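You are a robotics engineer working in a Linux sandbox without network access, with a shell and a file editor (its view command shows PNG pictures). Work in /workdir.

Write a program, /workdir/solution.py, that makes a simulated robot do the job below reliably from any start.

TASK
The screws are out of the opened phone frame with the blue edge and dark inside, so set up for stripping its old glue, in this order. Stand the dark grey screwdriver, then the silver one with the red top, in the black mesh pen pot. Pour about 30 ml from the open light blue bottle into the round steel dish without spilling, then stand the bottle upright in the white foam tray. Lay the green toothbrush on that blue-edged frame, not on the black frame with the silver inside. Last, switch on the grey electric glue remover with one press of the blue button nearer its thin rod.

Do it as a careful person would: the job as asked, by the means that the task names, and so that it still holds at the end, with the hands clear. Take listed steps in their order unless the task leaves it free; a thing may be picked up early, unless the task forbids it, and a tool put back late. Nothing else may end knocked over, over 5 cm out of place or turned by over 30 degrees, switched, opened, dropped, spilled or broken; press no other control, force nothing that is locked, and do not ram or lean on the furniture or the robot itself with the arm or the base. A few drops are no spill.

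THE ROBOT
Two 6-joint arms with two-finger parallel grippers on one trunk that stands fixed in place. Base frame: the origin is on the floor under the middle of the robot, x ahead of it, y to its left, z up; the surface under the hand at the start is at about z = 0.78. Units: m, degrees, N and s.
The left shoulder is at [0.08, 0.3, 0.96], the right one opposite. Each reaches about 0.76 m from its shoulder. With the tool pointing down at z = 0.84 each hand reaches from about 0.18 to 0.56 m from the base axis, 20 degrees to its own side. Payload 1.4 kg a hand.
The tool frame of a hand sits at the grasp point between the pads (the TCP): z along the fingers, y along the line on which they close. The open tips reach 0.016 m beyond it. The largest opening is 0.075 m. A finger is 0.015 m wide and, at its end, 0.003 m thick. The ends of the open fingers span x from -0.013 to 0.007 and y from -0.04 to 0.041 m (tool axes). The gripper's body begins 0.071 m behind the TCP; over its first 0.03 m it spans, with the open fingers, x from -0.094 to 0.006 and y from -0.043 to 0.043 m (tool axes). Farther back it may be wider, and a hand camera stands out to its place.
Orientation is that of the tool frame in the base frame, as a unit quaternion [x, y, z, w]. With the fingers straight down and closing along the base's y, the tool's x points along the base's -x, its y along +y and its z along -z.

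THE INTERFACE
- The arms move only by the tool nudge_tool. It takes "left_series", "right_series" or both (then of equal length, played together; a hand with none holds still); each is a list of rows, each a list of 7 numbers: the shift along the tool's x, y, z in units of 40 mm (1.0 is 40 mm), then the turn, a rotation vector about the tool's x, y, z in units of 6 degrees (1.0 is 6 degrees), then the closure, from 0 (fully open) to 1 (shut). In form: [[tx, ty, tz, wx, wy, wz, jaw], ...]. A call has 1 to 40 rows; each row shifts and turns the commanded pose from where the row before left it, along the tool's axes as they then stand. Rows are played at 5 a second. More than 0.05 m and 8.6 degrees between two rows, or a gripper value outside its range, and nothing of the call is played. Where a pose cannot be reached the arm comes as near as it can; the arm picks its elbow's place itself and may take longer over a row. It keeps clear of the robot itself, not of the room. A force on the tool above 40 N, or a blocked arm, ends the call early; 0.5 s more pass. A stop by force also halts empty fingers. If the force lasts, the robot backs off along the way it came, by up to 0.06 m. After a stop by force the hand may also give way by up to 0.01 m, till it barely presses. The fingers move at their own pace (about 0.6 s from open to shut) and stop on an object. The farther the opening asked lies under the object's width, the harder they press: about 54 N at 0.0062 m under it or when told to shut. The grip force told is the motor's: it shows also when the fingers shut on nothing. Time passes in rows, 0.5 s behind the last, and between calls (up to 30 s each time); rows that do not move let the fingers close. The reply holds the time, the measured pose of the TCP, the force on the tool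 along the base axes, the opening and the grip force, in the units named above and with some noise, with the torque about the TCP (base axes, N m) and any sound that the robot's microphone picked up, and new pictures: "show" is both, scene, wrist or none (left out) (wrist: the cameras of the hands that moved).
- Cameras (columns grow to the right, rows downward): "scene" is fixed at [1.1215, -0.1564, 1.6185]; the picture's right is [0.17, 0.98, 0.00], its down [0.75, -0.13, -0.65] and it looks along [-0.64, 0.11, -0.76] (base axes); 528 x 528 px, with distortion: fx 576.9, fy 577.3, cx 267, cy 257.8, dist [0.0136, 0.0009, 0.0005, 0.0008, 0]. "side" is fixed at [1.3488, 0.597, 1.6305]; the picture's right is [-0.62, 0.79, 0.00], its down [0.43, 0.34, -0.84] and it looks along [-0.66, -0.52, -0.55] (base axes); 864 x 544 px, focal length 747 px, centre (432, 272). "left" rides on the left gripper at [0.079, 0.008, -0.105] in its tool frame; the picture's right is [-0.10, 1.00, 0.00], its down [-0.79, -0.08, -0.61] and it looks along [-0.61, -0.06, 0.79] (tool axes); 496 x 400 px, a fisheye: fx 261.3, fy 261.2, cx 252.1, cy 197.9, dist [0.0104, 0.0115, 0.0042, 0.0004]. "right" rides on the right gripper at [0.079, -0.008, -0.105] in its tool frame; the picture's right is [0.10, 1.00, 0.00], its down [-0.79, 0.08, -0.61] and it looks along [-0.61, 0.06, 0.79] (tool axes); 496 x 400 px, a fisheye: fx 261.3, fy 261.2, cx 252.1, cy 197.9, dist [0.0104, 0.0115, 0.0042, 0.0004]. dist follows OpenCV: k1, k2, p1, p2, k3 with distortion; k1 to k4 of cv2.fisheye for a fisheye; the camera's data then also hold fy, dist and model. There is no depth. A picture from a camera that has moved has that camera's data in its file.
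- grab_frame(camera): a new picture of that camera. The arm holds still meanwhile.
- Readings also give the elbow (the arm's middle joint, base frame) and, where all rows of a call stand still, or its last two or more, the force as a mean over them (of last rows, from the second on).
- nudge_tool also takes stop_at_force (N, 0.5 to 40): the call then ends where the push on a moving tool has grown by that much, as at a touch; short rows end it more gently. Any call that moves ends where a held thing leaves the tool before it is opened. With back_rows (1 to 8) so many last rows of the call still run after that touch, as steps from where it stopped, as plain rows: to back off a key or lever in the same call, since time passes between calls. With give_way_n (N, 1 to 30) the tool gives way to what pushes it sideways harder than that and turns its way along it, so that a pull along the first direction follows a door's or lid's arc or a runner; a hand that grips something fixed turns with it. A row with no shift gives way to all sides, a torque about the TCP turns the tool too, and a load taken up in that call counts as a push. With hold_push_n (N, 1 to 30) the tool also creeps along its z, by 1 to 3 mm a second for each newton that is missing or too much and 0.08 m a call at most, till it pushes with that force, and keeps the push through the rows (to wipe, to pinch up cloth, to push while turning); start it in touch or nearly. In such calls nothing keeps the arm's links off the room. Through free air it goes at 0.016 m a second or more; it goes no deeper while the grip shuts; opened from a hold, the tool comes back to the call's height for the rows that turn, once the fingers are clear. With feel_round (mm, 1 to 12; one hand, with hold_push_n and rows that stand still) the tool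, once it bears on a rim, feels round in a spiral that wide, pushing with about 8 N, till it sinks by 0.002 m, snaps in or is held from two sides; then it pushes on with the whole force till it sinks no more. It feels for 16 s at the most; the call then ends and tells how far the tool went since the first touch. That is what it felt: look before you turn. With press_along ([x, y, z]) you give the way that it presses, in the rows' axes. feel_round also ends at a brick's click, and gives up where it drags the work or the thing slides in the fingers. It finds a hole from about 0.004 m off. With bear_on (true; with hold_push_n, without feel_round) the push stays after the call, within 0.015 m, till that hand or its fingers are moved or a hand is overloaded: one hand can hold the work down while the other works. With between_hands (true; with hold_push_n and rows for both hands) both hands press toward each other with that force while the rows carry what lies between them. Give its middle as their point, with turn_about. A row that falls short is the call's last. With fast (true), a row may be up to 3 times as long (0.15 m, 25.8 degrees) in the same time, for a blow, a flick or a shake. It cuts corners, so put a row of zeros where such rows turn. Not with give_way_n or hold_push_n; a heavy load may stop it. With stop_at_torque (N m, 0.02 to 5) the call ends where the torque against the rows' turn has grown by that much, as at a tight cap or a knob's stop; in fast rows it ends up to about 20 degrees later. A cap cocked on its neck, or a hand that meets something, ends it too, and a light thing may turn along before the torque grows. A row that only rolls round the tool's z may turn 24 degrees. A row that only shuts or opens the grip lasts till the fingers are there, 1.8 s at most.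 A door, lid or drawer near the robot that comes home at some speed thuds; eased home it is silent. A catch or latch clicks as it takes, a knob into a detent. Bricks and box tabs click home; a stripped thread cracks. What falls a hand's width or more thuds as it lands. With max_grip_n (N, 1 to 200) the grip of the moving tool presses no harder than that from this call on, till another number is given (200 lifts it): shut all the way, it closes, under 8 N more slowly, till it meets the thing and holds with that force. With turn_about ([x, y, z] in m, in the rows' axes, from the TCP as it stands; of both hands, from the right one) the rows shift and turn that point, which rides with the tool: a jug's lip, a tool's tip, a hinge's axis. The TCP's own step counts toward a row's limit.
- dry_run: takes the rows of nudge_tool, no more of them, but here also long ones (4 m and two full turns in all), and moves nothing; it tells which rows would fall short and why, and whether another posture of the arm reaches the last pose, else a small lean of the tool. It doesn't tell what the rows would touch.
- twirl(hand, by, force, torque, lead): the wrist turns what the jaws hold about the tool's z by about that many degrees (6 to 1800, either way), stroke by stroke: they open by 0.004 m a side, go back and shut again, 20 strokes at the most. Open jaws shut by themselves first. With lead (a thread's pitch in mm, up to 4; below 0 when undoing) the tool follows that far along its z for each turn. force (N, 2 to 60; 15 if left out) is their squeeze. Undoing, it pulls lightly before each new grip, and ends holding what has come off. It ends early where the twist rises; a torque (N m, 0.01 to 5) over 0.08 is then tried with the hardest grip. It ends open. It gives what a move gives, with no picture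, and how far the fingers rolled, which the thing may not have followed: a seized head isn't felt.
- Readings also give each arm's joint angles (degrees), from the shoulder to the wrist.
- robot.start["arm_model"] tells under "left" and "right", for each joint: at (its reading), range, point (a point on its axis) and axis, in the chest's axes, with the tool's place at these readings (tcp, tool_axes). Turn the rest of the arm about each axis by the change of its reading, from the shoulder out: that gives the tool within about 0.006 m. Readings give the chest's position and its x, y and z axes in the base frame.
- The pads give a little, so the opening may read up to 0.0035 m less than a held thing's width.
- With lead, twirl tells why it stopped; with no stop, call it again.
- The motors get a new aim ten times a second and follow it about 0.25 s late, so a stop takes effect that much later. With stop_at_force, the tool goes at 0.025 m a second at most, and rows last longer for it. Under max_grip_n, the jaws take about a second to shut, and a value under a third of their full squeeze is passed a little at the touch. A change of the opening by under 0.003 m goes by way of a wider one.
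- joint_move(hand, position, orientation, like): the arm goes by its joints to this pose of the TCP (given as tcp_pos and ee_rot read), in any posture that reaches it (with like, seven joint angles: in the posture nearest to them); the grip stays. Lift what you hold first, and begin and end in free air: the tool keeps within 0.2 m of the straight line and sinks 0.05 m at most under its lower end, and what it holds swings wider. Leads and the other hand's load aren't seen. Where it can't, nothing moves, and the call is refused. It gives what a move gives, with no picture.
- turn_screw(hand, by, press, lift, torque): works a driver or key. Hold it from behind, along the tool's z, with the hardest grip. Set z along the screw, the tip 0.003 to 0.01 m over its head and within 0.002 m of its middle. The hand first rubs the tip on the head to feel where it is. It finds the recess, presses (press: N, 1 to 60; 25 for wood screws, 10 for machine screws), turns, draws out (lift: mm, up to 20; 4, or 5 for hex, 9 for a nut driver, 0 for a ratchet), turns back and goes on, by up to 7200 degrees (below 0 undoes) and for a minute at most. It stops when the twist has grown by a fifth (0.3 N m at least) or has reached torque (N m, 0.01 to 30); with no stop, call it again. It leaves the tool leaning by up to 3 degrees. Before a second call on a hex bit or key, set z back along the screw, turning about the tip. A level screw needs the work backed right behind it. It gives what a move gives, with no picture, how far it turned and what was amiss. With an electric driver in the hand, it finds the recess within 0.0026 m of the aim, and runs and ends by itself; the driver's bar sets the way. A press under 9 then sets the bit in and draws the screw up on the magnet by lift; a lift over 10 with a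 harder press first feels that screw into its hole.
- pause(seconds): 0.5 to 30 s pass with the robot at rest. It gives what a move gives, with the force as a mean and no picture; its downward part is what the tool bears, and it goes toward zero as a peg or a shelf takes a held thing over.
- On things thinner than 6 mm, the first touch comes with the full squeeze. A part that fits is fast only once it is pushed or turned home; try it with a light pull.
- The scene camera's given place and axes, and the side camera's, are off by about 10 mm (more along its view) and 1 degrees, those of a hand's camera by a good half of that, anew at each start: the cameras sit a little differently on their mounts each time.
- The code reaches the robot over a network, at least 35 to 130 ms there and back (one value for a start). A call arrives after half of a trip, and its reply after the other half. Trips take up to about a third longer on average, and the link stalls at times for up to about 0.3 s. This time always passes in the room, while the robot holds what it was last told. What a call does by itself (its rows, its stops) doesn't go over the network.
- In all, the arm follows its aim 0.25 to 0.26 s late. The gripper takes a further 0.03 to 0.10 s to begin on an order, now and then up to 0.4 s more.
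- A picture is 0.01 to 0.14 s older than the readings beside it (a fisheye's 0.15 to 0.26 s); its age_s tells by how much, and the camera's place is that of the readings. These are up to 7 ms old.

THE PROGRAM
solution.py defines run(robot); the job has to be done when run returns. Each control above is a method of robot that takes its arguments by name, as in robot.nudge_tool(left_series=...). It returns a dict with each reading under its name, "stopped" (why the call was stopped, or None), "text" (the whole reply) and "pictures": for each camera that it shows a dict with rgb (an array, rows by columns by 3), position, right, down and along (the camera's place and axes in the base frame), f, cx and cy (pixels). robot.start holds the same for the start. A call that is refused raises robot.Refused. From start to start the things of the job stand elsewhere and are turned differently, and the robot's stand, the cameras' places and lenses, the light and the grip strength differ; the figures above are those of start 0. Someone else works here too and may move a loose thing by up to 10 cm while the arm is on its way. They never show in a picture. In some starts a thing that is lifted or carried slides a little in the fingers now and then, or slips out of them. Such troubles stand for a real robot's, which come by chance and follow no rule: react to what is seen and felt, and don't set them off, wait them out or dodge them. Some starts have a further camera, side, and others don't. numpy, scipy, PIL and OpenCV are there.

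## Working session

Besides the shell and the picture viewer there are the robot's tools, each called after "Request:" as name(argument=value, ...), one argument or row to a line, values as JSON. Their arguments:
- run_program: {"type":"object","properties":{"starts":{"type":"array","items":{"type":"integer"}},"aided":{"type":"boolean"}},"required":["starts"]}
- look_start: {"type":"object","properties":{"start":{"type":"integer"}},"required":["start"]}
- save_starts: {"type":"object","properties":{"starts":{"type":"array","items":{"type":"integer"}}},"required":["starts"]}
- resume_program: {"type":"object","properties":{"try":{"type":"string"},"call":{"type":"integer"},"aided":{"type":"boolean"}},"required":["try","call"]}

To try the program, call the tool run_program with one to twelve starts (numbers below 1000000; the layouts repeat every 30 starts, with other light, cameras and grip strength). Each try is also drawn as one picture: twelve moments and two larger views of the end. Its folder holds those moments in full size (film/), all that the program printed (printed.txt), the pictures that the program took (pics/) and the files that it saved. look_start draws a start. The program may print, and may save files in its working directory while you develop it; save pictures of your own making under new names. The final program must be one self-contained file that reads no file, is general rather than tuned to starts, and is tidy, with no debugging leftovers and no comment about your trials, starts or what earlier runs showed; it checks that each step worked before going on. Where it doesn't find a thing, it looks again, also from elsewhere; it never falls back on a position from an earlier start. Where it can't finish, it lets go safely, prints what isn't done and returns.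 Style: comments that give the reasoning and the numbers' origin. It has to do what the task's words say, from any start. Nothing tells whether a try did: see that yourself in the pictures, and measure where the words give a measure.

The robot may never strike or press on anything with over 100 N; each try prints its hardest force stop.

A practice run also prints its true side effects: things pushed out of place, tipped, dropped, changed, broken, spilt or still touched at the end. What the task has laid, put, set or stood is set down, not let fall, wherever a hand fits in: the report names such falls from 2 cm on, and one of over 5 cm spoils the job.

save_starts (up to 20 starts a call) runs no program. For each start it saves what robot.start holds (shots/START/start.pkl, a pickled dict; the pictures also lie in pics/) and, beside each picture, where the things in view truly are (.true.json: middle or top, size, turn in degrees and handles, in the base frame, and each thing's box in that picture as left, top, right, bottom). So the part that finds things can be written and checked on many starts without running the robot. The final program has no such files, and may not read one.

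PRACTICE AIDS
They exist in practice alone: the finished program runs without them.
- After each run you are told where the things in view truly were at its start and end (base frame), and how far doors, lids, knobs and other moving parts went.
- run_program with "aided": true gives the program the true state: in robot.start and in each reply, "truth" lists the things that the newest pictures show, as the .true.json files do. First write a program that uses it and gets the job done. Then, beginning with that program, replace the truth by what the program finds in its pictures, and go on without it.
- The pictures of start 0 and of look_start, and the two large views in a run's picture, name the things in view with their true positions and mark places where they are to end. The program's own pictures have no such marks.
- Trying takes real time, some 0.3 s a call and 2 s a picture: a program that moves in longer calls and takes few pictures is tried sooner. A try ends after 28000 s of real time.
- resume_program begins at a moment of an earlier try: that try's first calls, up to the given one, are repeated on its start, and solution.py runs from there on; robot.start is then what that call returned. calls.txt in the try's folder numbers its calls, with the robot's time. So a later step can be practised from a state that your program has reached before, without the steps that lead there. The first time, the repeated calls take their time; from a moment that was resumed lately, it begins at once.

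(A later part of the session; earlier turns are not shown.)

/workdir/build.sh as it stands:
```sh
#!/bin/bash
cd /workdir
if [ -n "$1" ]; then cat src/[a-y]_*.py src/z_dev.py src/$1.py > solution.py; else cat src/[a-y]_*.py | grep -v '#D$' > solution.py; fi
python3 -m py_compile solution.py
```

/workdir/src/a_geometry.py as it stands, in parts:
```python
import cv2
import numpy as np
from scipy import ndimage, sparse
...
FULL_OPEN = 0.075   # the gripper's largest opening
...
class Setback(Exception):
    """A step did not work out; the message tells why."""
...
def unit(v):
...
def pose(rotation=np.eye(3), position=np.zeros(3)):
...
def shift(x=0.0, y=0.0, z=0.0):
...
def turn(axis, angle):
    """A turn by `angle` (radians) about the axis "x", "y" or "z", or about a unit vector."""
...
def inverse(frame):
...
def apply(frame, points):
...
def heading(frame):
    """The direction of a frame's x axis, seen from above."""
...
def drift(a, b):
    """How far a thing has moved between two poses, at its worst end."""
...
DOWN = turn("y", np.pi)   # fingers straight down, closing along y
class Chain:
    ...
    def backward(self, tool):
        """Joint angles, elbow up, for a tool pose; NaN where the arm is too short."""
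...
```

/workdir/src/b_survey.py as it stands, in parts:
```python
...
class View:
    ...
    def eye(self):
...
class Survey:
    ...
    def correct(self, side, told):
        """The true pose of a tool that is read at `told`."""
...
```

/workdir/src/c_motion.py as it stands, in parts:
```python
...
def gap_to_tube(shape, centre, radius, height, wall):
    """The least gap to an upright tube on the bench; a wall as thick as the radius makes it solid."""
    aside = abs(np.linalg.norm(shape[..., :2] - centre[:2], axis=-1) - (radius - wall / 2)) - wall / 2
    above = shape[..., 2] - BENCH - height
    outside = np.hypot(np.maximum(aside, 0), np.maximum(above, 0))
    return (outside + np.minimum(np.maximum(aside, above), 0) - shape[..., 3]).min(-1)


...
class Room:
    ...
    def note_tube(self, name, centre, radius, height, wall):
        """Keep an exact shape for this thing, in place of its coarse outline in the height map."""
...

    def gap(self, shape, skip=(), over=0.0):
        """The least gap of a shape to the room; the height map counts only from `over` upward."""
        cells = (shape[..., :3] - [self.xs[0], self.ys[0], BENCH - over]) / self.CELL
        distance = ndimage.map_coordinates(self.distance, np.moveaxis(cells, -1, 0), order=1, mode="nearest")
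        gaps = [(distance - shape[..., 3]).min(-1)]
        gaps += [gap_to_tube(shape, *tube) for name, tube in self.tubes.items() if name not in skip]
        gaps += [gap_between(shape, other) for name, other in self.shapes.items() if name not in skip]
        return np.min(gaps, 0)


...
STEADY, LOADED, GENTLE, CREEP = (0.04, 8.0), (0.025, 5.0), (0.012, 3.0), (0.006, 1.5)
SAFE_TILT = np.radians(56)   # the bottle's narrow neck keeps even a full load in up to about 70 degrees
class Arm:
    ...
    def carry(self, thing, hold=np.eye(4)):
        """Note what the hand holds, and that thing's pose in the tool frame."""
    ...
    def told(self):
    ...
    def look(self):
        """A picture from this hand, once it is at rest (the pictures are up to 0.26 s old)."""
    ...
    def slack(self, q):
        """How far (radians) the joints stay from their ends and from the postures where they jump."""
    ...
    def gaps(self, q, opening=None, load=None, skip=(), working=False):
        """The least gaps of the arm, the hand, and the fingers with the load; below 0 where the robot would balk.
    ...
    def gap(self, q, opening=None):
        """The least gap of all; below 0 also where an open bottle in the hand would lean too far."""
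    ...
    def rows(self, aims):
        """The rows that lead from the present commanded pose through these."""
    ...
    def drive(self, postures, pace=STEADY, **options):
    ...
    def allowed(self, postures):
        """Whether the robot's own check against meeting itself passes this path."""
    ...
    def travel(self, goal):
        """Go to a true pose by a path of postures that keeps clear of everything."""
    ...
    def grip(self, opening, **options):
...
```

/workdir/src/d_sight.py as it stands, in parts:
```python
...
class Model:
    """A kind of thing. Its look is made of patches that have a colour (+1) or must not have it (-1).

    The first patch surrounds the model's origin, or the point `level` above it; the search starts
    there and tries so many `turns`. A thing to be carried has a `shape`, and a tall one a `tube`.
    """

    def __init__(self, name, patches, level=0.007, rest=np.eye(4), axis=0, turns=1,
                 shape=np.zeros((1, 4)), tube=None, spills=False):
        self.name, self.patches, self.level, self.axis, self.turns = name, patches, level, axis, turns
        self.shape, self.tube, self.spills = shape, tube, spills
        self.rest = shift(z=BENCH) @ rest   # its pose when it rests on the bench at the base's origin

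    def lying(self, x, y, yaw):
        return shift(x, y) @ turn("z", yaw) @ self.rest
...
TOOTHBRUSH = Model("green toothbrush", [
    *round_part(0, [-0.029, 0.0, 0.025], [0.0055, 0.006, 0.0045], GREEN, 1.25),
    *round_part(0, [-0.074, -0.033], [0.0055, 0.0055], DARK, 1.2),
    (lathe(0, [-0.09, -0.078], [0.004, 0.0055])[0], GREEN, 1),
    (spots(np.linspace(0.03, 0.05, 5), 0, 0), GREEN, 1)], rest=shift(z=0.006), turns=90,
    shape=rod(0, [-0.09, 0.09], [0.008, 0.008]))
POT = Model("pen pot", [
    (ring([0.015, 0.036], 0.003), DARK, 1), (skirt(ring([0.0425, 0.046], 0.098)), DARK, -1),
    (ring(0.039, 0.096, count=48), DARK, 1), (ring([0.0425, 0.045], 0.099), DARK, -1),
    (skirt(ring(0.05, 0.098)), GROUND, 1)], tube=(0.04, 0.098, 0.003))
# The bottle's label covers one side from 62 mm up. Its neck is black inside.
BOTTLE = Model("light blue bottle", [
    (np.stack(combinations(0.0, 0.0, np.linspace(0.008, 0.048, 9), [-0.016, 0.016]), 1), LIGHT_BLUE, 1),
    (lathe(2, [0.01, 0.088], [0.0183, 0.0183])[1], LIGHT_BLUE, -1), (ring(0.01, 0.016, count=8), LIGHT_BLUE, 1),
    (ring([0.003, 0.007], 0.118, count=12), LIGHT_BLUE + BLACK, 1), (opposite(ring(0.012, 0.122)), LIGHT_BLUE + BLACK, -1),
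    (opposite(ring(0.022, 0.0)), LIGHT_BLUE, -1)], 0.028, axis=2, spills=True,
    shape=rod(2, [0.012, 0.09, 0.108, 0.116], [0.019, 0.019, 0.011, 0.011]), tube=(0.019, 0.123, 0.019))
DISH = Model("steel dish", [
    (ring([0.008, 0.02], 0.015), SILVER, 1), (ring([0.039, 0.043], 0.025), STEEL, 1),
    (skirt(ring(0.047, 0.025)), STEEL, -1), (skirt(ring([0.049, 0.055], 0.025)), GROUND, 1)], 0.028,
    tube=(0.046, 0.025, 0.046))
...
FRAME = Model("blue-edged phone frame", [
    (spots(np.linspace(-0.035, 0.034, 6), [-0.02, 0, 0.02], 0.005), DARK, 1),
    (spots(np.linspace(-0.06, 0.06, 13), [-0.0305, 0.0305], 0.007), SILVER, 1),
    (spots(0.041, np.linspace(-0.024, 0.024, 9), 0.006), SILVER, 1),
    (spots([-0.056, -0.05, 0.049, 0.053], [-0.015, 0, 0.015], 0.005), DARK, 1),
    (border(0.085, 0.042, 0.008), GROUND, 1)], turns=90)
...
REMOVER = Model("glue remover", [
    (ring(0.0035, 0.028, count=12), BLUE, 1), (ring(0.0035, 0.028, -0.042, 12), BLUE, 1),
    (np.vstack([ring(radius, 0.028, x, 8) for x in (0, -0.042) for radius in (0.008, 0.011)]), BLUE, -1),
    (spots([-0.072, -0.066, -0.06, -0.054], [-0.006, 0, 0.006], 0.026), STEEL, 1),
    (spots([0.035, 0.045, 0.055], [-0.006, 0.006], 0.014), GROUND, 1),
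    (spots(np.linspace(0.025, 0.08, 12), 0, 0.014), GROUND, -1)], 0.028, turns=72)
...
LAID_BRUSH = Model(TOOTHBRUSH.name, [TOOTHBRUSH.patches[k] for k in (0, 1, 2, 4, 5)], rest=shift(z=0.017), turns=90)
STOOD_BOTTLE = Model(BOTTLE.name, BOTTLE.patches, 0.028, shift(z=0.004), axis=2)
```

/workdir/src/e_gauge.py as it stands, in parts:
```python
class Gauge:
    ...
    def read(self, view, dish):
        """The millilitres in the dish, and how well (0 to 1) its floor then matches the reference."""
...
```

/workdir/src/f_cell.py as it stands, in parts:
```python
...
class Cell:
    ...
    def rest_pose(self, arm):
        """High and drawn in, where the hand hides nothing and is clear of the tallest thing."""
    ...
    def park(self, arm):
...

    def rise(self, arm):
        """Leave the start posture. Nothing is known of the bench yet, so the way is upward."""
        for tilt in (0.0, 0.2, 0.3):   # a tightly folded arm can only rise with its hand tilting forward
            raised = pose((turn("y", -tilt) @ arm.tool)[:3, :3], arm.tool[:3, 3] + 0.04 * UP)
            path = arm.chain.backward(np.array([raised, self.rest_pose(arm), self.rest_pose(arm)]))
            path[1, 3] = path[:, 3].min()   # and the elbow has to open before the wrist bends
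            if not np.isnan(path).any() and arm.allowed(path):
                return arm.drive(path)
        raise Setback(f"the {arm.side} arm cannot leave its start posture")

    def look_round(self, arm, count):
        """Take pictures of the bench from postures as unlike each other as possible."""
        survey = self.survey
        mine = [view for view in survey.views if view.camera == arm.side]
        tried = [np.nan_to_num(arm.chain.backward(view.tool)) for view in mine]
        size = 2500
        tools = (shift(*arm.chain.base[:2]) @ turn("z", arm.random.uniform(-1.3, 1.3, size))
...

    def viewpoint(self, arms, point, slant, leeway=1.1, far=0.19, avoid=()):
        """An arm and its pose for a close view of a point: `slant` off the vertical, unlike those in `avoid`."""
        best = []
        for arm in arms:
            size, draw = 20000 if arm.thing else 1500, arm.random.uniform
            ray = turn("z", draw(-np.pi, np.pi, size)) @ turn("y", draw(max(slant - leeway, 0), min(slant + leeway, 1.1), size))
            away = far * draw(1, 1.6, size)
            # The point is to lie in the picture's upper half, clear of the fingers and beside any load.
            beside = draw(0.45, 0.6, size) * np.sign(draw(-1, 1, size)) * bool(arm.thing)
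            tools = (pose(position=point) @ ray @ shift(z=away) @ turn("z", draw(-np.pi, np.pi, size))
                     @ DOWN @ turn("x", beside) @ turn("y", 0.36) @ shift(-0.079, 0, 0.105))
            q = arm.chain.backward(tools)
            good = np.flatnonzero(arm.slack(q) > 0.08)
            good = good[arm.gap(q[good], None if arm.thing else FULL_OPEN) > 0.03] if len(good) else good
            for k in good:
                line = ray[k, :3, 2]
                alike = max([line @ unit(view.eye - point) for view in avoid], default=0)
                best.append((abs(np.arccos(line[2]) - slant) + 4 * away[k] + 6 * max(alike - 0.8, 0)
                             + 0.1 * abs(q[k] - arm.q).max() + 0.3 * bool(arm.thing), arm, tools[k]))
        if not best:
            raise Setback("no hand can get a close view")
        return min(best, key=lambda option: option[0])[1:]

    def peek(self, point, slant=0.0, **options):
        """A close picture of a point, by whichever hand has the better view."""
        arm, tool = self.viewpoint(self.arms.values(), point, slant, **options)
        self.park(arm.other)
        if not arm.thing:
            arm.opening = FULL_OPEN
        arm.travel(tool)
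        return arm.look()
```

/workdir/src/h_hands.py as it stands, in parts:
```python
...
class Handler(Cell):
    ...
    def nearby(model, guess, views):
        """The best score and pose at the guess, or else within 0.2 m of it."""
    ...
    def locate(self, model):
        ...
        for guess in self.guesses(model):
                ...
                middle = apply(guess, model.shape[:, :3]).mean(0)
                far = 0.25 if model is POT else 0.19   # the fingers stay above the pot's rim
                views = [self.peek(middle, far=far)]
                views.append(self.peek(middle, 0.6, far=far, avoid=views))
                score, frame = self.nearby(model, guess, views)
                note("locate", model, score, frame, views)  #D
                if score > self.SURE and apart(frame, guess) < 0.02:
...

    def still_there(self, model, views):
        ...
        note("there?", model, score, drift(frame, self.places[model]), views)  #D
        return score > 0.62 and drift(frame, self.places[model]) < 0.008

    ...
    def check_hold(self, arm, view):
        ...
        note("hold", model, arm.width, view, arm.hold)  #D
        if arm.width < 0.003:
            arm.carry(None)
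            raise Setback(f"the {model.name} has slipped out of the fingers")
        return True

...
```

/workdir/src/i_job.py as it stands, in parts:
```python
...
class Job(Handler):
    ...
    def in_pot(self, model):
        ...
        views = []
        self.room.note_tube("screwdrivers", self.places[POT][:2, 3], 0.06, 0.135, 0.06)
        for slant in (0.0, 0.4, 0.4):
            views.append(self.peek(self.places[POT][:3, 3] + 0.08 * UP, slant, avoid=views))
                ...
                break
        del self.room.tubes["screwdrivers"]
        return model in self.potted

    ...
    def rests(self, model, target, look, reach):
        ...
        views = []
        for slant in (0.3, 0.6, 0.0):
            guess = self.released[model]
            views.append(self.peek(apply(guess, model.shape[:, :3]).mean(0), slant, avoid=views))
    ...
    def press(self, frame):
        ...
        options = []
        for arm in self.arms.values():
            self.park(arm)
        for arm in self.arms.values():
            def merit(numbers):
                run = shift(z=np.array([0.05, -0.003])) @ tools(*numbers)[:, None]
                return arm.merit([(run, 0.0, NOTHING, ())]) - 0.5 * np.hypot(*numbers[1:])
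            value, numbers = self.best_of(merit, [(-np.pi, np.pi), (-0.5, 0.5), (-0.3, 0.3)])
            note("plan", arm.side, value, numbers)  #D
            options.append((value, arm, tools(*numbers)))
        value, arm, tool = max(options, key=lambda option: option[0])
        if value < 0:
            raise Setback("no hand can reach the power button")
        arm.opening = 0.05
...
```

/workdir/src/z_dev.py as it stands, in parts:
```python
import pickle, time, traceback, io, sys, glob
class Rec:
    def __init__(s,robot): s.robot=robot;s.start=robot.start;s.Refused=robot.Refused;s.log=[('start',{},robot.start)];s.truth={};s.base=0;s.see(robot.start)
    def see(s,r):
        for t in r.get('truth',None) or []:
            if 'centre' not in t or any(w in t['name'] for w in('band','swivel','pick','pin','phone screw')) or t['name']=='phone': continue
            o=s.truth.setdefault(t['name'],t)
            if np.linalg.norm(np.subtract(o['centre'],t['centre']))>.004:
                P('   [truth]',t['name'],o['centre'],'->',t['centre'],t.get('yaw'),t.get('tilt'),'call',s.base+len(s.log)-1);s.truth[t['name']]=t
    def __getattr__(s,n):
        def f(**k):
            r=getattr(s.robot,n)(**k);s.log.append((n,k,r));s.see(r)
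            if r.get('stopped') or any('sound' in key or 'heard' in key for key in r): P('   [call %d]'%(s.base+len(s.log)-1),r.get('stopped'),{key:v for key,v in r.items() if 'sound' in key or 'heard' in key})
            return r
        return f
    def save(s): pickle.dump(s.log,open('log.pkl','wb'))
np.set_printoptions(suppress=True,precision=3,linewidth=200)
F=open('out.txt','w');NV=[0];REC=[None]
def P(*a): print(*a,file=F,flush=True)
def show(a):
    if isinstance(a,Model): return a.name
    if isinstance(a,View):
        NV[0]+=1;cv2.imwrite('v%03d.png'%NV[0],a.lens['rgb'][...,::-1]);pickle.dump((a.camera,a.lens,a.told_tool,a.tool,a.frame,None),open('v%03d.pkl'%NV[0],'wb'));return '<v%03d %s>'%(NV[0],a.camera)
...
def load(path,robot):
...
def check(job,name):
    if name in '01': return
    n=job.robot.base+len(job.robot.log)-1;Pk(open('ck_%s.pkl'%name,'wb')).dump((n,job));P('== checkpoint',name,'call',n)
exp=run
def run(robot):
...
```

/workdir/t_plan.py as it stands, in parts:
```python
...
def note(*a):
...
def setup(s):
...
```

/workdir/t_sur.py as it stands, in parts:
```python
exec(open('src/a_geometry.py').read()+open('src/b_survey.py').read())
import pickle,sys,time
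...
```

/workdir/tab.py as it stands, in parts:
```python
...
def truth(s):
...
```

View /workdir/view/s.png

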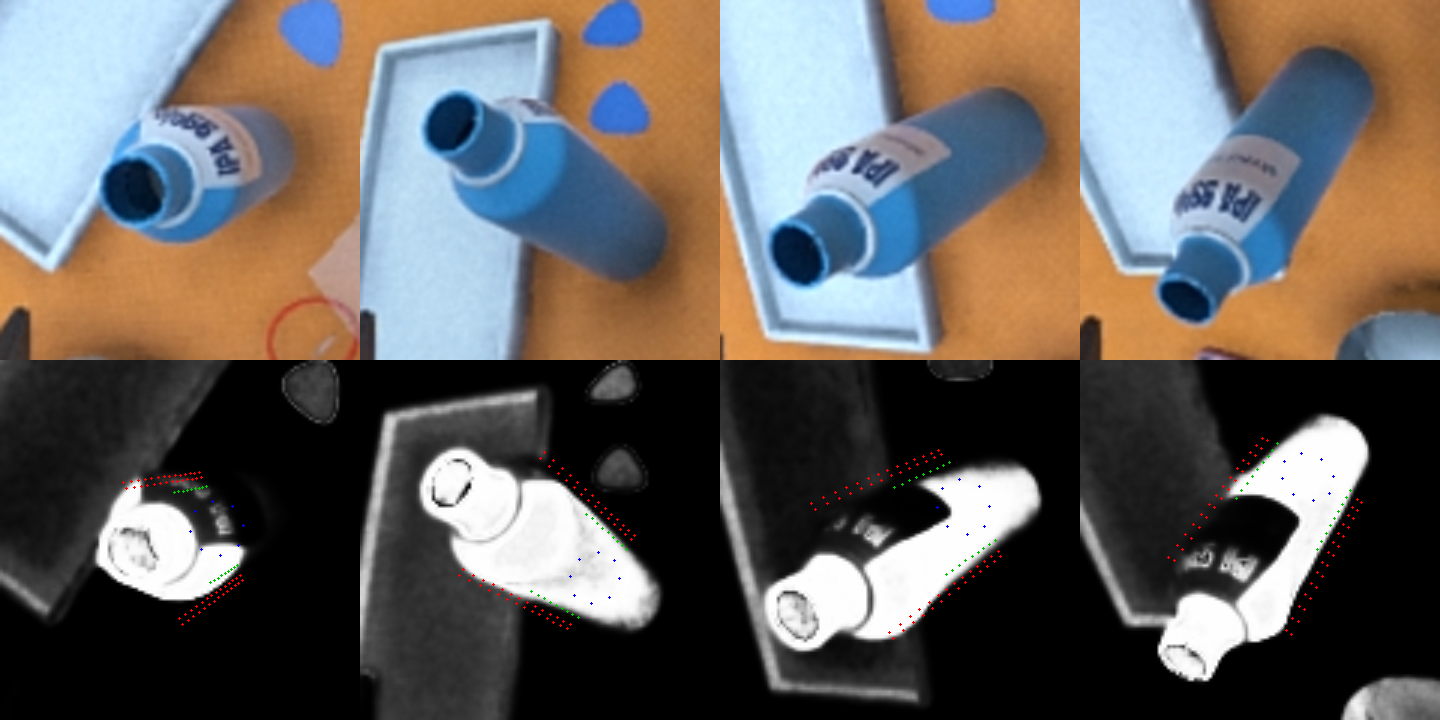

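```bash
cd /workdir && sed -i 's/np.linspace(0.008, 0.048, 9), \[-0.016, 0.016\])/np.linspace(0.008, 0.048, 9), [-0.0145, 0.0145])/' src/d_sight.py && cat > src/z_p15.py <<'EOF'
def exp(robot):
    job=Job(robot)
    for side,arm in job.arms.items():
        q0=arm.q;P(side,np.degrees(q0),arm.told[:3,3],arm.gaps(q0))
        def tr(name,path):
            aims=arm.aims(np.array(path),GENTLE);aims=aims[np.unique(np.linspace(0,len(aims)-1,40).astype(int))]
            r=robot.dry_run(**arm.rows(aims));P(side,name,len(aims),(aims[-1]-arm.told)[:3,3],r['text'].replace('\n',' ')[:170])
        if side=='right':
            for j in range(6):
                for d in (-12,12): tr('q%d %+d'%(j,d),[q0+np.radians(d)*np.eye(6)[j]])
            for v in ((.04,0,0),(0,0,.04),(.04,0,.04),(.04,0,.02),(0,-.04,0),(0,.04,0),(-.02,0,0)):
                tr(str(v),[arm.chain.backward(pose(position=v)@arm.told)])
        for dq in ((0,0,-15,0,0,0),(0,10,-25,0,0,0),(0,10,-25,10,0,0),(0,10,-25,-10,0,0),(0,20,-40,10,0,0),(0,-10,-15,10,0,0),(0,0,-40,20,0,0)):
            tr(str(dq),[q0+np.radians(dq)])
EOF
./build.sh z_p15
```

```text
(no output)
```

Request:
run_program(
  starts=[15],
)

```text
start 15: the program ran to its end; ended at 2 s after 33 calls; force stops 0; side effects: none; picture: runs/022_start15/film.png
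truly, at the start (base frame, m): grey precision screwdriver middle [0.395, -0.163, 0.787], turned 80.0 degrees; pen pot middle [0.296, -0.272, 0.829], turned -20.0 degrees; silver precision screwdriver middle [0.528, -0.158, 0.786], turned 167.0 degrees; alcohol bottle middle [0.252, -0.626, 0.841], turned -44.0 degrees; steel screw dish middle [0.332, -0.573, 0.792], turned -135.0 degrees; foam screen tray top [0.283, -0.735, 0.784], turned -135.0 degrees; cleaning toothbrush middle [0.492, -0.255, 0.786], turned -101.0 degrees; blue phone frame middle [0.224, -0.406, 0.786], turned -169.0 degrees; work mat middle [0.225, -0.424, 0.781], turned -135.0 degrees; grey screwdriver swivel top middle [0.385, -0.222, 0.789], turned to -0.0 degrees (shut 0.0, open 360.0); electric glue remover middle [0.139, -0.449, 0.793], turned -42.0 degrees; glue remover rod middle [0.216, -0.517, 0.794], turned to 0.0 degrees (shut 0.0, open 360.0); tweezers spring leg middle [0.353, -0.489, 0.785], turned to -0.0 degrees (shut 0.0, open 3.0); steel tweezers middle [0.356, -0.488, 0.781], turned -164.0 degrees; orange rubber band middle [0.44, -0.409, 0.782]; orange rubber band middle [0.43, -0.437, 0.781]
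truly, at the end (base frame, m): grey precision screwdriver middle [0.395, -0.163, 0.787], turned 80.0 degrees; pen pot middle [0.296, -0.272, 0.829], turned -20.0 degrees; silver precision screwdriver middle [0.528, -0.158, 0.786], turned 167.0 degrees; alcohol bottle middle [0.252, -0.626, 0.841], turned -44.0 degrees; steel screw dish middle [0.332, -0.573, 0.792], turned -135.0 degrees; foam screen tray top [0.283, -0.735, 0.784], turned -135.0 degrees; cleaning toothbrush middle [0.492, -0.255, 0.786], turned -101.0 degrees; blue phone frame middle [0.224, -0.406, 0.786], turned -169.0 degrees; work mat middle [0.225, -0.424, 0.781], turned -135.0 degrees; grey screwdriver swivel top middle [0.385, -0.222, 0.789], turned to -0.0 degrees (shut 0.0, open 360.0); electric glue remover middle [0.139, -0.449, 0.793], turned -42.0 degrees; glue remover rod middle [0.216, -0.517, 0.794], turned to 0.0 degrees (shut 0.0, open 360.0); tweezers spring leg middle [0.353, -0.489, 0.785], turned to -0.0 degrees (shut 0.0, open 3.0); steel tweezers middle [0.356, -0.488, 0.781], turned -164.0 degrees; orange rubber band middle [0.44, -0.409, 0.782]; orange rubber band middle [0.43, -0.437, 0.781]
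truly, parts that move: grey screwdriver swivel top turns from 0 (shut) to 360 (open) degrees: -0 at the start, -0 to -0 on the way, -0 at the end; glue remover rod turns from 0 (shut) to 360 (open) degrees: 0 at the start, 0 to 0 on the way, 0 at the end; tweezers spring leg turns from 0 (shut) to 3 (open) degrees: -0 at the start, -0 to -0 on the way, -0 at the end
```

```bash
cd /workdir && cat runs/022_start15/out.txt
```

```text
left [  0.4 -51.3 163.2  27.2  91.2 -15.2] [0.249 0.314 0.88 ] [-0.018 -0.04   0.   ]
left (0, 0, -15, 0, 0, 0) 10 [ 0.051 -0.     0.105] left hand would fall short: row 1, 2, 3, 4 (row 1: the arm would meet the robot's body; short by 0.007 m and 1.0 degrees; another posture of the arm reaches the last pose
left (0, 10, -25, 0, 0, 0) 14 [ 0.082 -0.001  0.139] left hand would fall short: row 1, 2, 3, 4 (row 1: the arm would meet the robot's body; short by 0.007 m and 1.0 degrees; another posture of the arm reaches the last pose
left (0, 10, -25, 10, 0, 0) 11 [ 0.05  -0.     0.111] left hand would fall short: row 1, 2, 3, 4, 5, 6, 7, 8, 9, 10, 11 (row 1: the arm would meet the robot's body; short by 0.008 m and 0.0 degrees; another posture of the ar
left (0, 10, -25, -10, 0, 0) 17 [ 0.109 -0.001  0.172] every row is in reach
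left (0, 20, -40, 10, 0, 0) 17 [ 0.1   -0.001  0.173] left hand would fall short: row 1, 2, 3, 4, 5, 6, 7, 8, 9, 10, 11, 12, 13, 14, 15, 16, 17 (row 1: the arm would meet the robot's body; short by 0.009 m and 0.0 degrees; a
left (0, -10, -15, 10, 0, 0) 10 [ 0.016 -0.     0.11 ] left hand would fall short: row 1, 2, 3, 4, 5, 6, 7, 8, 9, 10 (row 1: the arm would meet the robot's body; short by 0.009 m and 1.0 degrees; another posture of the arm re
left (0, 0, -40, 20, 0, 0) 20 [ 0.028 -0.     0.224] left hand would fall short: row 1, 2, 3, 4, 5, 6, 7, 8, 9, 10, 11, 12, 13, 14, 15, 16, 17, 18, 19, 20 (row 1: the arm would meet the robot's body; short by 0.009 m and 1.
right [  0.  -51.2 163.2  27.1  90.2 -15.7] [ 0.249 -0.312  0.88 ] [-0.017 -0.04   0.   ]
right q0 -12 5 [-0.006 -0.039  0.   ] every row is in reach
right q0 +12 4 [-0.001  0.04   0.   ] every row is in reach
right q1 -12 4 [ 0.013 -0.     0.037] every row is in reach
right q1 +12 5 [-0.02  -0.    -0.033] every row is in reach
right q2 -12 8 [ 0.043 -0.     0.084] right hand would fall short: row 2 (row 2: the arm would meet the robot's body; short by 0.012 m and 1.0 degrees; another posture of the arm reaches the last pose)
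right q2 +12 8 [-0.059 -0.    -0.072] right hand would fall short: row 2, 3, 4, 5, 6, 7, 8 (row 2: the arm would meet the robot's body; short by 0.012 m and 2.0 degrees; no clear posture reaches the last pose
right q3 -12 5 [ 0.041 -0.     0.031] every row is in reach
right q3 +12 5 [-0.046 -0.    -0.021] right hand would fall short: row 1, 2, 3, 4, 5 (row 1: the arm would meet the robot's body; short by 0.004 m and 1.0 degrees; no clear posture reaches the last pose from 
right q4 -12 4 [-0.     0.035  0.001] every row is in reach
right q4 +12 5 [-0.004 -0.034  0.005] every row is in reach
right q5 -12 4 [ 0.003 -0.009  0.003] every row is in reach
right q5 +12 5 [-0.001  0.009 -0.001] every row is in reach
right (0.04, 0, 0) 4 [0.04 0.   0.  ] every row is in reach
right (0, 0, 0.04) 4 [0.   0.   0.04] right hand would fall short: row 1, 2, 3, 4 (row 1: the arm would meet the robot's body; short by 0.008 m and 0.0 degrees; no clear posture reaches the last pose from her
right (0.04, 0, 0.04) 5 [0.04 0.   0.04] right hand would fall short: row 1 (row 1: the arm would meet the robot's body; short by 0.004 m and 0.0 degrees; another posture of the arm reaches the last pose)
right (0.04, 0, 0.02) 4 [0.04 0.   0.02] every row is in reach
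right (0, -0.04, 0) 5 [ 0.   -0.04  0.  ] every row is in reach
right (0, 0.04, 0) 5 [0.   0.04 0.  ] right hand would fall short: row 1, 2, 3, 4, 5 (row 1: the arm would meet the robot's body; short by 0.005 m and 0.0 degrees; no clear posture reaches the last pose from 
right (-0.02, 0, 0) 2 [-0.02  0.    0.  ] right hand would fall short: row 2 (row 2: the arm would meet the robot's body; short by 0.009 m and 0.0 degrees; no clear posture reaches the last pose from here; it doe
right (0, 0, -15, 0, 0, 0) 10 [ 0.051 -0.     0.106] right hand would fall short: row 2 (row 2: the arm would meet the robot's body; short by 0.012 m and 1.0 degrees; another posture of the arm reaches the last pose)
right (0, 10, -25, 0, 0, 0) 14 [ 0.083 -0.     0.139] right hand would fall short: row 2 (row 2: the arm would meet the robot's body; short by 0.012 m and 1.0 degrees; another posture of the arm reaches the last pose)
right (0, 10, -25, 10, 0, 0) 11 [ 0.051 -0.     0.111] right hand would fall short: row 1, 2, 3, 4, 5, 6, 7, 8, 9, 10, 11 (row 1: the arm would meet the robot's body; short by 0.007 m and 0.0 degrees; another posture of the a
right (0, 10, -25, -10, 0, 0) 18 [ 0.11  -0.     0.172] every row is in reach
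right (0, 20, -40, 10, 0, 0) 17 [ 0.101 -0.     0.173] right hand would fall short: row 1, 2, 3, 4, 5, 6, 7, 8, 9, 10, 11, 12, 13, 14 (row 1: the arm would meet the robot's body; short by 0.006 m and 0.0 degrees; another post
right (0, -10, -15, 10, 0, 0) 10 [ 0.017 -0.     0.11 ] right hand would fall short: row 1, 2, 3, 4, 5, 6, 7, 8, 9, 10 (row 1: the arm would meet the robot's body; short by 0.006 m and 1.0 degrees; another posture of the arm r
right (0, 0, -40, 20, 0, 0) 20 [ 0.029 -0.     0.225] right hand would fall short: row 1, 2, 3, 4, 5, 6, 7, 8, 9, 10, 11, 12, 13, 14, 15, 16, 17, 18, 19, 20 (row 1: the arm would meet the robot's body; short by 0.007 m and 1
```

```bash
cd /workdir && grep -v "truth" runs/020_start5/out.txt | head -48 | cut -c1-170; grep -n "pot" runs/013_start0/out.txt | head
```

```text
== checkpoint 2 call 36
  40   58  271 locate pen pot 0.8938 (394.9 104.5 780.0 |0) <v001 left> <v002 left>
  44   58  287 locate dark grey screwdriver 0.8891 (389.1 220.4 786.8 |127) <v003 left> <v004 left>
  45   61  294 plan dark grey screwdriver left -0.1593 [0.401 0.434 0.949 0.516 0.4   3.142 0.017 0.   ]
  45   61  294 plan dark grey screwdriver right -11.0000 [ 0.303  0.598  0.339  0.228  0.356 -0.565  0.008  0.   ]
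  47   64  304 plan dark grey screwdriver left 0.9554 [ 8.552 -0.083  0.866  0.204  0.201  3.133  0.016  0.   ]
  47   64  305 plan dark grey screwdriver right 0.6683 [19.184  0.552  0.395 -3.139  0.223  2.086  0.023  0.   ]
  49   64  314 hover dark grey screwdriver 0.8439 (390.1 217.6 786.8 |128) 0.0034 <v005 left>
  53   64  321 down dark grey screwdriver 0.0010 (381.1 229.0 798.1 |127)
  54   64  322 shut dark grey screwdriver 0.0125
  56   64  328 hold dark grey screwdriver 0.0125 <v006 left> (-2.9 -0.0 15.7 |-0)
  56   65  329 way dark grey screwdriver left 1.6670 [0.312]
  59   65  348 hold dark grey screwdriver 0.0125 <v007 left> (-2.9 -0.0 15.7 |-0)
  62   65  354 put dark grey screwdriver 0.0008 0.0125 <v008 left>
  69   66  370 locate dark grey screwdriver 0.9321 (388.6 343.8 786.8 |-113) <v009 left> <v010 left>
  70   67  377 plan dark grey screwdriver left 0.9253 [ 0.879 -0.065  0.822  0.175  0.2    3.142  0.017  0.   ]
  70   67  377 plan dark grey screwdriver right -11.0000 [0.584 0.564 0.226 2.984 0.395 0.556 0.01  0.   ]
  72   67  385 hover dark grey screwdriver 0.9618 (389.5 345.0 786.8 |-113) 0.0015 <v011 left>
  77   67  392 down dark grey screwdriver 0.0008 (411.6 396.8 796.5 |-113)
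  78   67  394 shut dark grey screwdriver 0.0175
  80   67  400 hold dark grey screwdriver 0.0172 <v012 left> (55.9 0.0 13.8 |-0)
  80   68  401 way dark grey screwdriver left 1.0544 [-1.233  0.202  3.142  0.017  0.   ]
  83   68  425 hold dark grey screwdriver 0.0172 <v013 left> (55.9 0.0 13.8 |-0)
  85   69  427 there? pen pot 0.6644 0.0022 <v014 left> <v015 scene> <v016 side>
  89   69  438 put dark grey screwdriver 0.0004 0.0172 <v017 left>
  91   69  441 there? pen pot 0.5968 0.0080 <v018 left> <v019 scene> <v020 side>
  96   69  456 in pot dark grey screwdriver 0.8523 [-1.414  0.458  0.02 ] (395.7 104.0 780.0 |0) <v021 left>
== checkpoint 3 call 96
 100   70  466 locate pen pot 0.8979 (395.7 104.9 780.0 |0) <v022 left> <v023 left>
 104   70  478 locate silver screwdriver 0.9470 (533.9 358.0 788.5 |-147) <v024 left> <v025 left>
 105   78  489 plan silver screwdriver left 0.5416 [ 0.616  0.006  1.    -1.87   0.204 -2.711  0.022  0.015]
 105   78  489 plan silver screwdriver right -11.0000 [ 0.55  -0.258  0.724  0.513  0.268 -2.721  0.027  0.002]
 107   78  502 hover silver screwdriver 0.9729 (532.5 359.2 788.5 |-147) 0.0025 <v026 left>
 113   78  513 down silver screwdriver 0.0009 (510.8 342.0 797.2 |-147)
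 114   78  515 shut silver screwdriver 0.0086
 116   78  522 hold silver screwdriver 0.0086 <v027 left> (-26.7 0.0 9.0 |-0)
 116   79  523 way silver screwdriver left 0.5637 [-1.002  0.2    2.864  0.021 -0.016]
 119   79  546 hold silver screwdriver 0.0086 <v028 left> (-26.7 0.0 9.0 |-0)
 121   80  549 there? pen pot 0.6652 0.0022 <v029 left> <v030 scene> <v031 side>
 124   80  559 put silver screwdriver 0.0004 0.0086 <v032 left>
 126   80  562 there? pen pot 0.6001 0.0089 <v033 left> <v034 scene> <v035 side>
 131   80  578 in pot silver screwdriver 0.8530 [-0.992  0.54   0.03 ] (395.1 103.8 780.0 |0) <v036 left>
== checkpoint 4 call 131
 136   81  601 locate steel dish 0.9307 (609.4 -116.9 780.0 |0) <v037 right> <v038 right>
 140   81  615 locate white foam tray 0.9305 (719.1 -258.2 780.0 |-89) <v039 right> <v040 right>
 144   84  638 locate light blue bottle 0.4812 (419.6 -590.8 780.0 |0) <v041 right> <v042 right>
 146   85  643 moved? light blue bottle 0.5827 (605.5 -723.8 780.0 |0)
 149   86  655 guess light blue bottle 0.8038 (640.1 -256.4 780.0 |0)
18:  36   45 pen pot (470.5 37.9 780.0 |0)
25:   [truth] pen pot [0.47, 0.026, 0.829] -> [0.42, 0.017, 0.829] 82.0 0 call 37
27:   [truth] pen pot [0.42, 0.017, 0.829] -> [0.408, 0.015, 0.829] 82.0 0 call 38
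31:  40   46 locate pen pot 0.8257 (408.9 25.4 780.0 |0)
35:  44   46 locate pen pot 0.9146 (407.1 24.8 780.0 |0)
89:  81   48 locate pen pot 0.9104 (408.4 19.8 780.0 |0)
```

```bash
cd /workdir && python3 - <<'EOF'
def sub(f,a,b,n=1):
    s=open('src/'+f).read();assert s.count(a)>=1,(f,a);open('src/'+f,'w').write(s.replace(a,b) if n==0 else s.replace(a,b,n))
s=open('src/f_cell.py').read()
i,j=s.index('    def rise('),s.index('    def look_round(')
s=s[:i]+'''    def rise(self, arm):
        """Leave the start posture. Nothing is known of the bench yet, so the way is upward."""
        rest, straight = arm.chain.backward(self.rest_pose(arm)), arm.chain.backward(shift(z=0.04) @ arm.tool)
        # A tightly folded arm has its camera against itself: it leans back as a whole and stretches its wrist.
        folded = arm.q + np.radians([[0, -12, 0, 0, 0, 0], [0, -12, 0, -15, 0, 0]])
        for first in (straight[None], folded):
            # The elbow has to open before the wrist bends.
            path = np.vstack([first, np.r_[rest[:3], min(first[-1, 3], rest[3]), rest[4:]], rest])
            if not np.isnan(path).any() and arm.allowed(path):
                return arm.drive(path)
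        self.park(arm)

'''+s[j:]
i,j=s.index('    def viewpoint('),s.index('    def peek(')
s=s[:i]+'''    def viewpoint(self, arms, point, slant, leeway=1.1, far=0.19, avoid=()):
        """An arm and its pose for a close view of a point: `slant` off the vertical, unlike those in `avoid`."""
        options = []
        for size, farthest in ((1500, 1.6), (20000, 1.6), (20000, 2.6)):
            for arm in arms:
                draw = arm.random.uniform
                slants = draw(max(slant - leeway, 0), min(slant + leeway, 1.1), size * (12 if arm.thing else 1))[:60000]
                swing, roll = draw(-np.pi, np.pi, (2, len(slants)))
                ray, away = turn("z", swing) @ turn("y", slants), far * draw(1, farthest, len(slants))
                # The point is to lie in the picture's upper half, clear of the fingers and beside any load.
                beside = draw(0.45, 0.6, len(slants)) * np.sign(draw(-1, 1, len(slants))) * bool(arm.thing)
                tools = (pose(position=point) @ ray @ shift(z=away) @ turn("z", roll)
                         @ DOWN @ turn("x", beside) @ turn("y", 0.36) @ shift(-0.079, 0, 0.105))
                q = arm.chain.backward(tools)
                cost = (abs(slants - slant) + 4 * away + 0.1 * abs(q - arm.q).max(1) + 0.3 * bool(arm.thing)
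                        + 6 * np.max([0 * away] + [ray[:, :3, 2] @ unit(view.eye - point) - 0.8 for view in avoid], 0))
                good = np.flatnonzero(arm.slack(q) > 0.08)
                if arm.thing and arm.thing.spills:
                    good = good[(tools[good] @ arm.hold)[:, 2, 2] > np.cos(SAFE_TILT)]
                good = good[np.argsort(cost[good])[:600]]
                good = good[arm.gap(q[good], None if arm.thing else FULL_OPEN) > 0.03] if len(good) else good
                options += [(cost[k], arm, tools[k]) for k in good[:1]]
            if options:
                return min(options, key=lambda option: option[0])[1:]
        raise Setback("no hand can get a close view")

'''+s[j:]
open('src/f_cell.py','w').write(s)

sub('d_sight.py','''    there and tries so many `turns`. A thing to be carried has a `shape`, and a tall one a `tube`.
''','''    there and tries so many `turns`. A thing to be carried has a `shape`, and a tall one a `tube`.
    It is best seen from the two `slants` (radians off the vertical).
''')
sub('d_sight.py','''shape=np.zeros((1, 4)), tube=None, spills=False):''','''shape=np.zeros((1, 4)), tube=None, spills=False, slants=(0.0, 0.6)):''')
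sub('d_sight.py','''self.shape, self.tube, self.spills = shape, tube, spills''','''self.shape, self.tube, self.spills, self.slants = shape, tube, spills, slants''')
sub('d_sight.py','''0.028, axis=2, spills=True,
''','''0.028, axis=2, spills=True, slants=(0.7, 0.85),
''')
sub('d_sight.py','''# The bottle's label covers one side from 62 mm up. Its neck is black inside.''','''# The bottle's label covers one side from 62 mm up. Its neck is black inside. Seen from steeply
# above, its sides mirror the bench.''')
sub('d_sight.py','''shift(z=0.004), axis=2)''','''shift(z=0.004), axis=2, slants=BOTTLE.slants)''')

sub('h_hands.py','''                far = 0.25 if model is POT else 0.19   # the fingers stay above the pot's rim
                views = [self.peek(middle, far=far)]
                views.append(self.peek(middle, 0.6, far=far, avoid=views))
''','''                if model.tube:   # wherever within 10 cm it may stand by now, the fingers stay above it
                    self.room.tubes[model.name] = guess[:2, 3], model.tube[0] + 0.1, model.tube[1], 1.0
                views = []
                for slant in model.slants:
                    views.append(self.peek(middle, slant, far=0.25 if model is POT else 0.19, avoid=views))
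''')
sub('h_hands.py','return score > 0.62 and drift(frame, self.places[model]) < 0.008','return score > 0.57 and drift(frame, self.places[model]) < 0.009')
sub('h_hands.py','''        if arm.width < 0.003:
            arm.carry(None)
            raise Setback''','''        if arm.width < 0.003:
            raise Setback''')
sub('h_hands.py','''        for arm in self.arms.values():
            if not arm.thing and arm.width < FULL_OPEN - 0.01:
                arm.grip(arm.width + 0.01)
''','''        for arm in self.arms.values():
            model = arm.thing
            if model and arm.width < 0.003:
                # It has slipped out, and is somewhere below the hand. It gets a wide berth till it is found.
                frame = arm.tool @ arm.hold
                self.places[model] = model.lying(*frame[:2, 3], heading(frame))
                if model.tube:
                    self.room.tubes[model.name] = frame[:2, 3], model.tube[0] + 0.03, model.tube[1], 1.0
                arm.carry(None)
            elif not model and arm.width < FULL_OPEN - 0.01:
                arm.grip(arm.width + 0.01)
''')
sub('c_motion.py','''    aside = abs(np.linalg.norm(shape[..., :2] - centre[:2], axis=-1) - (radius - wall / 2)) - wall / 2
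''','''    off = np.linalg.norm(shape[..., :2] - centre[:2], axis=-1)
    aside = np.maximum(off - radius, radius - wall - off)
''')
sub('c_motion.py','a wall as thick as the radius makes it solid','a wall thicker than the radius makes it solid')
sub('i_job.py','''        for slant in (0.3, 0.6, 0.0):
''','''        for slant in (*look.slants[::-1], 0.4):
''')
s=open('src/z_dev.py').read()
i,j=s.index('    def see(s,r):'),s.index('    def __getattr__')
s=s[:i]+'''    def see(s,r):
        T=[t for t in r.get('truth',None) or [] if 'centre' in t];names=[t['name'] for t in T]
        for t in T:
            if any(w in t['name'] for w in('band','swivel','pick','pin','phone screw','board','battery','leg','rod')) or t['name']=='phone': continue
            o=s.truth.setdefault(t['name'],t);held=None
            if JOB:
                for arm in JOB[0].arms.values():
                    if arm.thing and TRUE[arm.thing.name]==t['name']: held=arm
            if held and held.side+'_tcp_pos' in r:
                tool=JOB[0].survey.correct(held.side,pose(Rotation.from_quat(r[held.side+'_ee_rot']).as_matrix(),r[held.side+'_tcp_pos']))
                th=tool@held.hold;c=apply(FIX[0],np.array([t['centre']]))[0];mid=CENTRE[held.thing.name]
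                e=1000*(apply(inverse(tool),c[None])[0]-apply(held.hold,np.array([mid]))[0])
                tilt=np.degrees(np.arccos(th[2,2])) if held.thing is BOTTLE else np.degrees(np.arcsin(abs(th[2,0])))
                now=np.r_[e,t.get('tilt',0)-tilt]
                if abs(now-s.held).max()>2.5 or 'pictures' in r and r['pictures']: P('   [held]',s.base+len(s.log)-1,'err',e.round(0),'tilt',t.get('tilt'),'%.1f'%tilt,'w',r[held.side+'_grip_width']);s.held=now
                s.truth[t['name']]=t
            elif not held and np.linalg.norm(np.subtract(o['centre'],t['centre']))>.004:
                P('   [truth]',t['name'],o['centre'],'->',t['centre'],t.get('yaw'),t.get('tilt'),'call',s.base+len(s.log)-1);s.truth[t['name']]=t
'''+s[j:]
s=s.replace("s.truth={};","s.truth={};s.held=np.zeros(4);")
s=s.replace("class Rec:","""JOB=[];FIX=[np.eye(4)]
TRUE={'dark grey screwdriver':'grey precision screwdriver','silver screwdriver':'silver precision screwdriver','green toothbrush':'cleaning toothbrush','light blue bottle':'alcohol bottle','pen pot':'pen pot','steel dish':'steel screw dish','blue-edged phone frame':'blue phone frame','glue remover':'glue remover power button'}
CENTRE={'dark grey screwdriver':[-.0065,0,0],'silver screwdriver':[.0645,0,0],'green toothbrush':[0,0,0],'light blue bottle':[0,0,.061]}
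def tie(job):
    pairs=[(job.robot.truth[TRUE[m.name]]['centre'][:2],f[:2,3]) for m,f in job.places.items() if m in(POT,DISH,FRAME,REMOVER,BOTTLE,TOOTHBRUSH) and TRUE[m.name] in job.robot.truth]
    pairs=[p for p in pairs if np.linalg.norm(p[0]-p[1])<.035]
    if len(pairs)>2:
        a,b=np.array(pairs).swapaxes(0,1);A,B=(a-a.mean(0))@[1,1j],(b-b.mean(0))@[1,1j];R=turn('z',np.angle((B*A.conj()).sum()))
        FIX[0]=shift(*b.mean(0))@R@shift(*-a.mean(0));P('   [tie]',show(FIX[0]),(1000*(apply(FIX[0],np.c_[a,0*a[:,0]])[:,:2]-b)).round(0).tolist())
class Rec:""")
s=s.replace("    if name in '01': return\n","    if name in '01': return\n    if not JOB: JOB.append(job);tie(job)\n")
open('src/z_dev.py','w').write(s)
EOF
cat t_plan.py | head -40; ./build.sh z_full
```

```text
import rp,sys,time,numpy as np,tab,mock,pickle
g=rp.code(globals())
QUIET=[True]
def note(*a):
    if not QUIET[0]: print('   ',*[x.name if isinstance(x,Model) else np.round(x,2) if not isinstance(x,str) else x for x in a])
def truth_places(s):
    T=tab.truth(s);out={}
    for m,n,off,dy in ((GREY_DRIVER,'grey precision screwdriver',0,0),(SILVER_DRIVER,'silver precision screwdriver',-.069,0),(TOOTHBRUSH,'cleaning toothbrush',0,0),(POT,'pen pot',0,0),(BOTTLE,'alcohol bottle',0,0),(DISH,'steel screw dish',0,0),(TRAY,'foam screen tray',0,0),(FRAME,'blue phone frame',0,90)):
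        t=T[n];y=np.radians(t['yaw']+dy);c=t.get('centre',t.get('top'))
        out[m]=m.lying(c[0]+off*np.cos(y),c[1]+off*np.sin(y),y)
    return out
def setup(s):
    j=Job(mock.Mock(s,globals()));h=np.load('runs/012_start0/h.npy');T0,T=tab.truth(0)['blue phone frame']['centre'],tab.truth(s)['blue phone frame']['centre']
    h[(np.hypot(j.room.xs[:,None]-.62,j.room.ys+.29)<.07)]=0;h[(np.hypot(j.room.xs[:,None]-.47,j.room.ys-.026)<.06)]=0
    if s%30==15:
        X=np.stack(np.broadcast_arrays(j.room.xs[:,None]-T[0],j.room.ys-T[1]),-1)@turn('z',np.pi/4)[:2,:2].T+T0[:2]
        h=ndimage.map_coordinates(h,np.moveaxis((X-[j.room.xs[0],j.room.ys[0]])/.008,-1,0),order=0)
    else: h=ndimage.shift(h,(np.array(T)-T0)[:2]/.008,order=0)
    j.room.set_heights(h)
    for m,f in truth_places(s).items(): j.remember(m,f)
    for a in j.arms.values(): a.drive([a.chain.backward(j.rest_pose(a))])
    pics=j.robot.start['pictures'];j.watch=lambda:[View('scene',pics['scene'])]
    return j
def fake_take(j,arm,tool,m,opening):
    j.park(arm.other);arm.opening=max(opening,.05);arm.travel(tool@shift(z=-.06));arm.opening=opening;arm.line(tool);arm.grip(GRASPS[m].width);arm.carry(m,inverse(tool)@j.places[m]);j.room.tubes.pop(m.name,None)
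    arm.line(shift(z=.075 if m is BOTTLE else .04)@arm.tool)
def fake_put(j,arm,way):
    m=arm.thing;nu=j.plan_way(arm,way);run=way[0](*nu)@inverse(arm.hold);arm.travel(run[0]);arm.line(run[-1]);arm.grip(release_width(m));arm.carry(None)
    for t in withdrawal(m,run): arm.line(t)
    return way[0](*nu)[-1]
def slim(j,m,way,out):
    pl=j.places;op=GRASPS[m].width+.015
    v,arm,tool,_=j.plan_grasp(m,GRASPS[m],pl[m][None],[way],op);out.append('%s %s %.2f'%(m.name[:4],arm.side[0],v))
    if v<j.ROOMY and m is not TOOTHBRUSH:
        b,a2,t2,w=j.turning_plan(m,pl[m],[way],op);out.append('(turn %.2f)'%b)
        if b>v+.1:
            fake_take(j,a2,t2,m,op);j.remember(m,fake_put(j,a2,onto_bench(w[None])));j.park(a2);out.append('at %.2f %.2f %d'%(*pl[m][:2,3],np.degrees(heading(pl[m]))))
            v,arm,tool,_=j.plan_grasp(m,GRASPS[m],pl[m][None],[way],op);out.append('%s %.2f'%(arm.side[0],v))
    fake_take(j,arm,tool,m,op);f=fake_put(j,arm,way)
    if m is not TOOTHBRUSH:
```

```bash
cd /workdir && cat > ed.py <<'EOF'
def sub(f,a,b):
    s=open('/workdir/src/'+f).read();assert s.count(a)==1,(f,s.count(a),a);open('/workdir/src/'+f,'w').write(s.replace(a,b))
def between(f,a,b,new):
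    s=open('/workdir/src/'+f).read();i=s.index(a);j=s.index(b,i) if b else len(s);open('/workdir/src/'+f,'w').write(s[:i]+new+s[j:])
EOF
python3 - <<'EOF'
from ed import *
sub('a_geometry.py','import cv2\n','from contextlib import contextmanager\n\nimport cv2\n')
sub('c_motion.py','''    def gap(self, shape, skip=(), over=0.0):
''','''    @contextmanager
    def wary(self):
        """Meanwhile the pot and the bottle count as 10 cm wider all round, since someone may have moved them."""
        tubes, top = self.tubes, 0.135   # as high as the longer screwdriver in the pot
        self.tubes = {name: (tube[0], tube[1] + 0.1, top, 1.0) if 0.05 < tube[2] < top else tube
                      for name, tube in tubes.items()}
        try:
            yield
        finally:
            self.tubes = tubes

    def gap(self, shape, skip=(), over=0.0):
''')
between('f_cell.py','    def peek(',None,'''    def peek(self, point, slant=0.0, **options):
        """A close picture of a point, by whichever hand has the better view."""
        with self.room.wary():
            low = [arm for arm in self.arms.values() if arm.gap(arm.q) < 0.01]
        for arm in low:
            self.park(arm)
        with self.room.wary():
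            arm, tool = self.viewpoint(self.arms.values(), point, slant, **options)
            self.park(arm.other)
            if not arm.thing:
                arm.opening = FULL_OPEN
            arm.travel(tool)
        return arm.look()
''')
sub('h_hands.py','''                if model.tube:   # wherever within 10 cm it may stand by now, the fingers stay above it
                    self.room.tubes[model.name] = guess[:2, 3], model.tube[0] + 0.1, model.tube[1], 1.0
''','''                if model.tube:
                    self.room.tubes["guess"] = guess[:2, 3], *model.tube
''')
sub('h_hands.py','''                score, frame = self.nearby(model, guess, views)
                note("locate"''','''                self.room.tubes.pop("guess", None)
                score, frame = self.nearby(model, guess, views)
                note("locate"''')
sub('h_hands.py','far=0.25 if model is POT else 0.19','far=0.25 if model in (POT, BOTTLE) else 0.19')
sub('i_job.py','''        self.room.note_tube("screwdrivers", self.places[POT][:2, 3], 0.06, 0.135, 0.06)
''','')
sub('i_job.py','''        del self.room.tubes["screwdrivers"]
''','')
EOF
cat > t_peek.py <<'EOF'
import sys,time
exec(open('t_plan.py').read().split('def fake_take')[0])
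for s in map(int,sys.argv[1:]):
    j=setup(s);out=[];t0=time.time()
    class FV:
        def __init__(v,arm): v.eye=apply(arm.tool,np.array([[.079,0,-.105]]))[0]
    for a in j.arms.values(): a.look=lambda a=a:FV(a)
    for m,f in list(j.places.items()):
        mid=apply(f,m.shape[:,:3]).mean(0);vs=[]
        try:
            for sl in m.slants: vs.append(j.peek(mid,sl,far=.25 if m in(POT,BOTTLE) else .19,avoid=vs))
            out.append(m.name[:6]+' '+'/'.join('%d,%d'%(1000*np.linalg.norm(v.eye-mid),np.degrees(np.arccos(unit(v.eye-mid)[2]))) for v in vs))
        except Setback as e: out.append(m.name[:6]+' '+str(e))
    print(s,' | '.join(out),'%.0fs'%(time.time()-t0))
EOF
python3 t_peek.py 0 5 9 13 15 19 20 23
```

```text
0 dark g 191,1/222,36 | silver 196,4/195,31 | green  202,1/248,46 | pen po 312,4/332,35 | light  288,40/313,47 | steel  298,35/347,36 | white  347,24/424,60 | blue-e 244,0/274,37 2s
5 dark g 300,2/261,38 | silver 196,4/226,34 | green  202,1/248,46 | pen po 311,1/356,37 | light  270,32/297,51 | steel  267,29/289,55 | white  335,19/365,51 | blue-e 239,32/265,37 2s
9 dark g 191,1/222,36 | silver 196,4/195,31 | green  202,1/197,32 | pen po 309,1/332,35 | light  310,41/322,48 | steel  265,14/221,31 | white  335,19/330,48 | blue-e 212,3/291,40 2s
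13 dark g 204,8/222,36 | silver 195,3/226,34 | green  201,0/208,35 | pen po 309,1/332,35 | light  266,34/272,47 | steel  301,10/279,46 | white  341,19/389,42 | blue-e 272,0/229,34 2s
15 dark g 214,5/243,42 | silver 210,0/227,37 | green  200,13/261,37 | pen po 309,1/349,36 | light  280,41/285,47 | steel  236,36/229,26 | white  322,1/335,38 | blue-e 275,3/250,35 2s
19 dark g 299,2/265,35 | silver 196,4/195,31 | green  201,0/197,32 | pen po 311,1/356,37 | light  290,40/309,51 | steel  324,8/340,43 | white  332,16/376,35 | blue-e 241,5/250,41 2s
20 dark g 300,2/229,37 | silver 196,4/226,34 | green  202,1/197,32 | pen po 311,1/356,37 | light  288,40/301,53 | steel  267,29/291,36 | white  335,19/365,51 | blue-e 252,28/226,15 2s
23 dark g 299,2/287,35 | silver 195,3/226,34 | green  192,9/247,50 | pen po 311,1/350,42 | light  310,41/294,58 | steel  202,18/214,49 | white  271,49/267,35 | blue-e 213,6/227,42 1s
```

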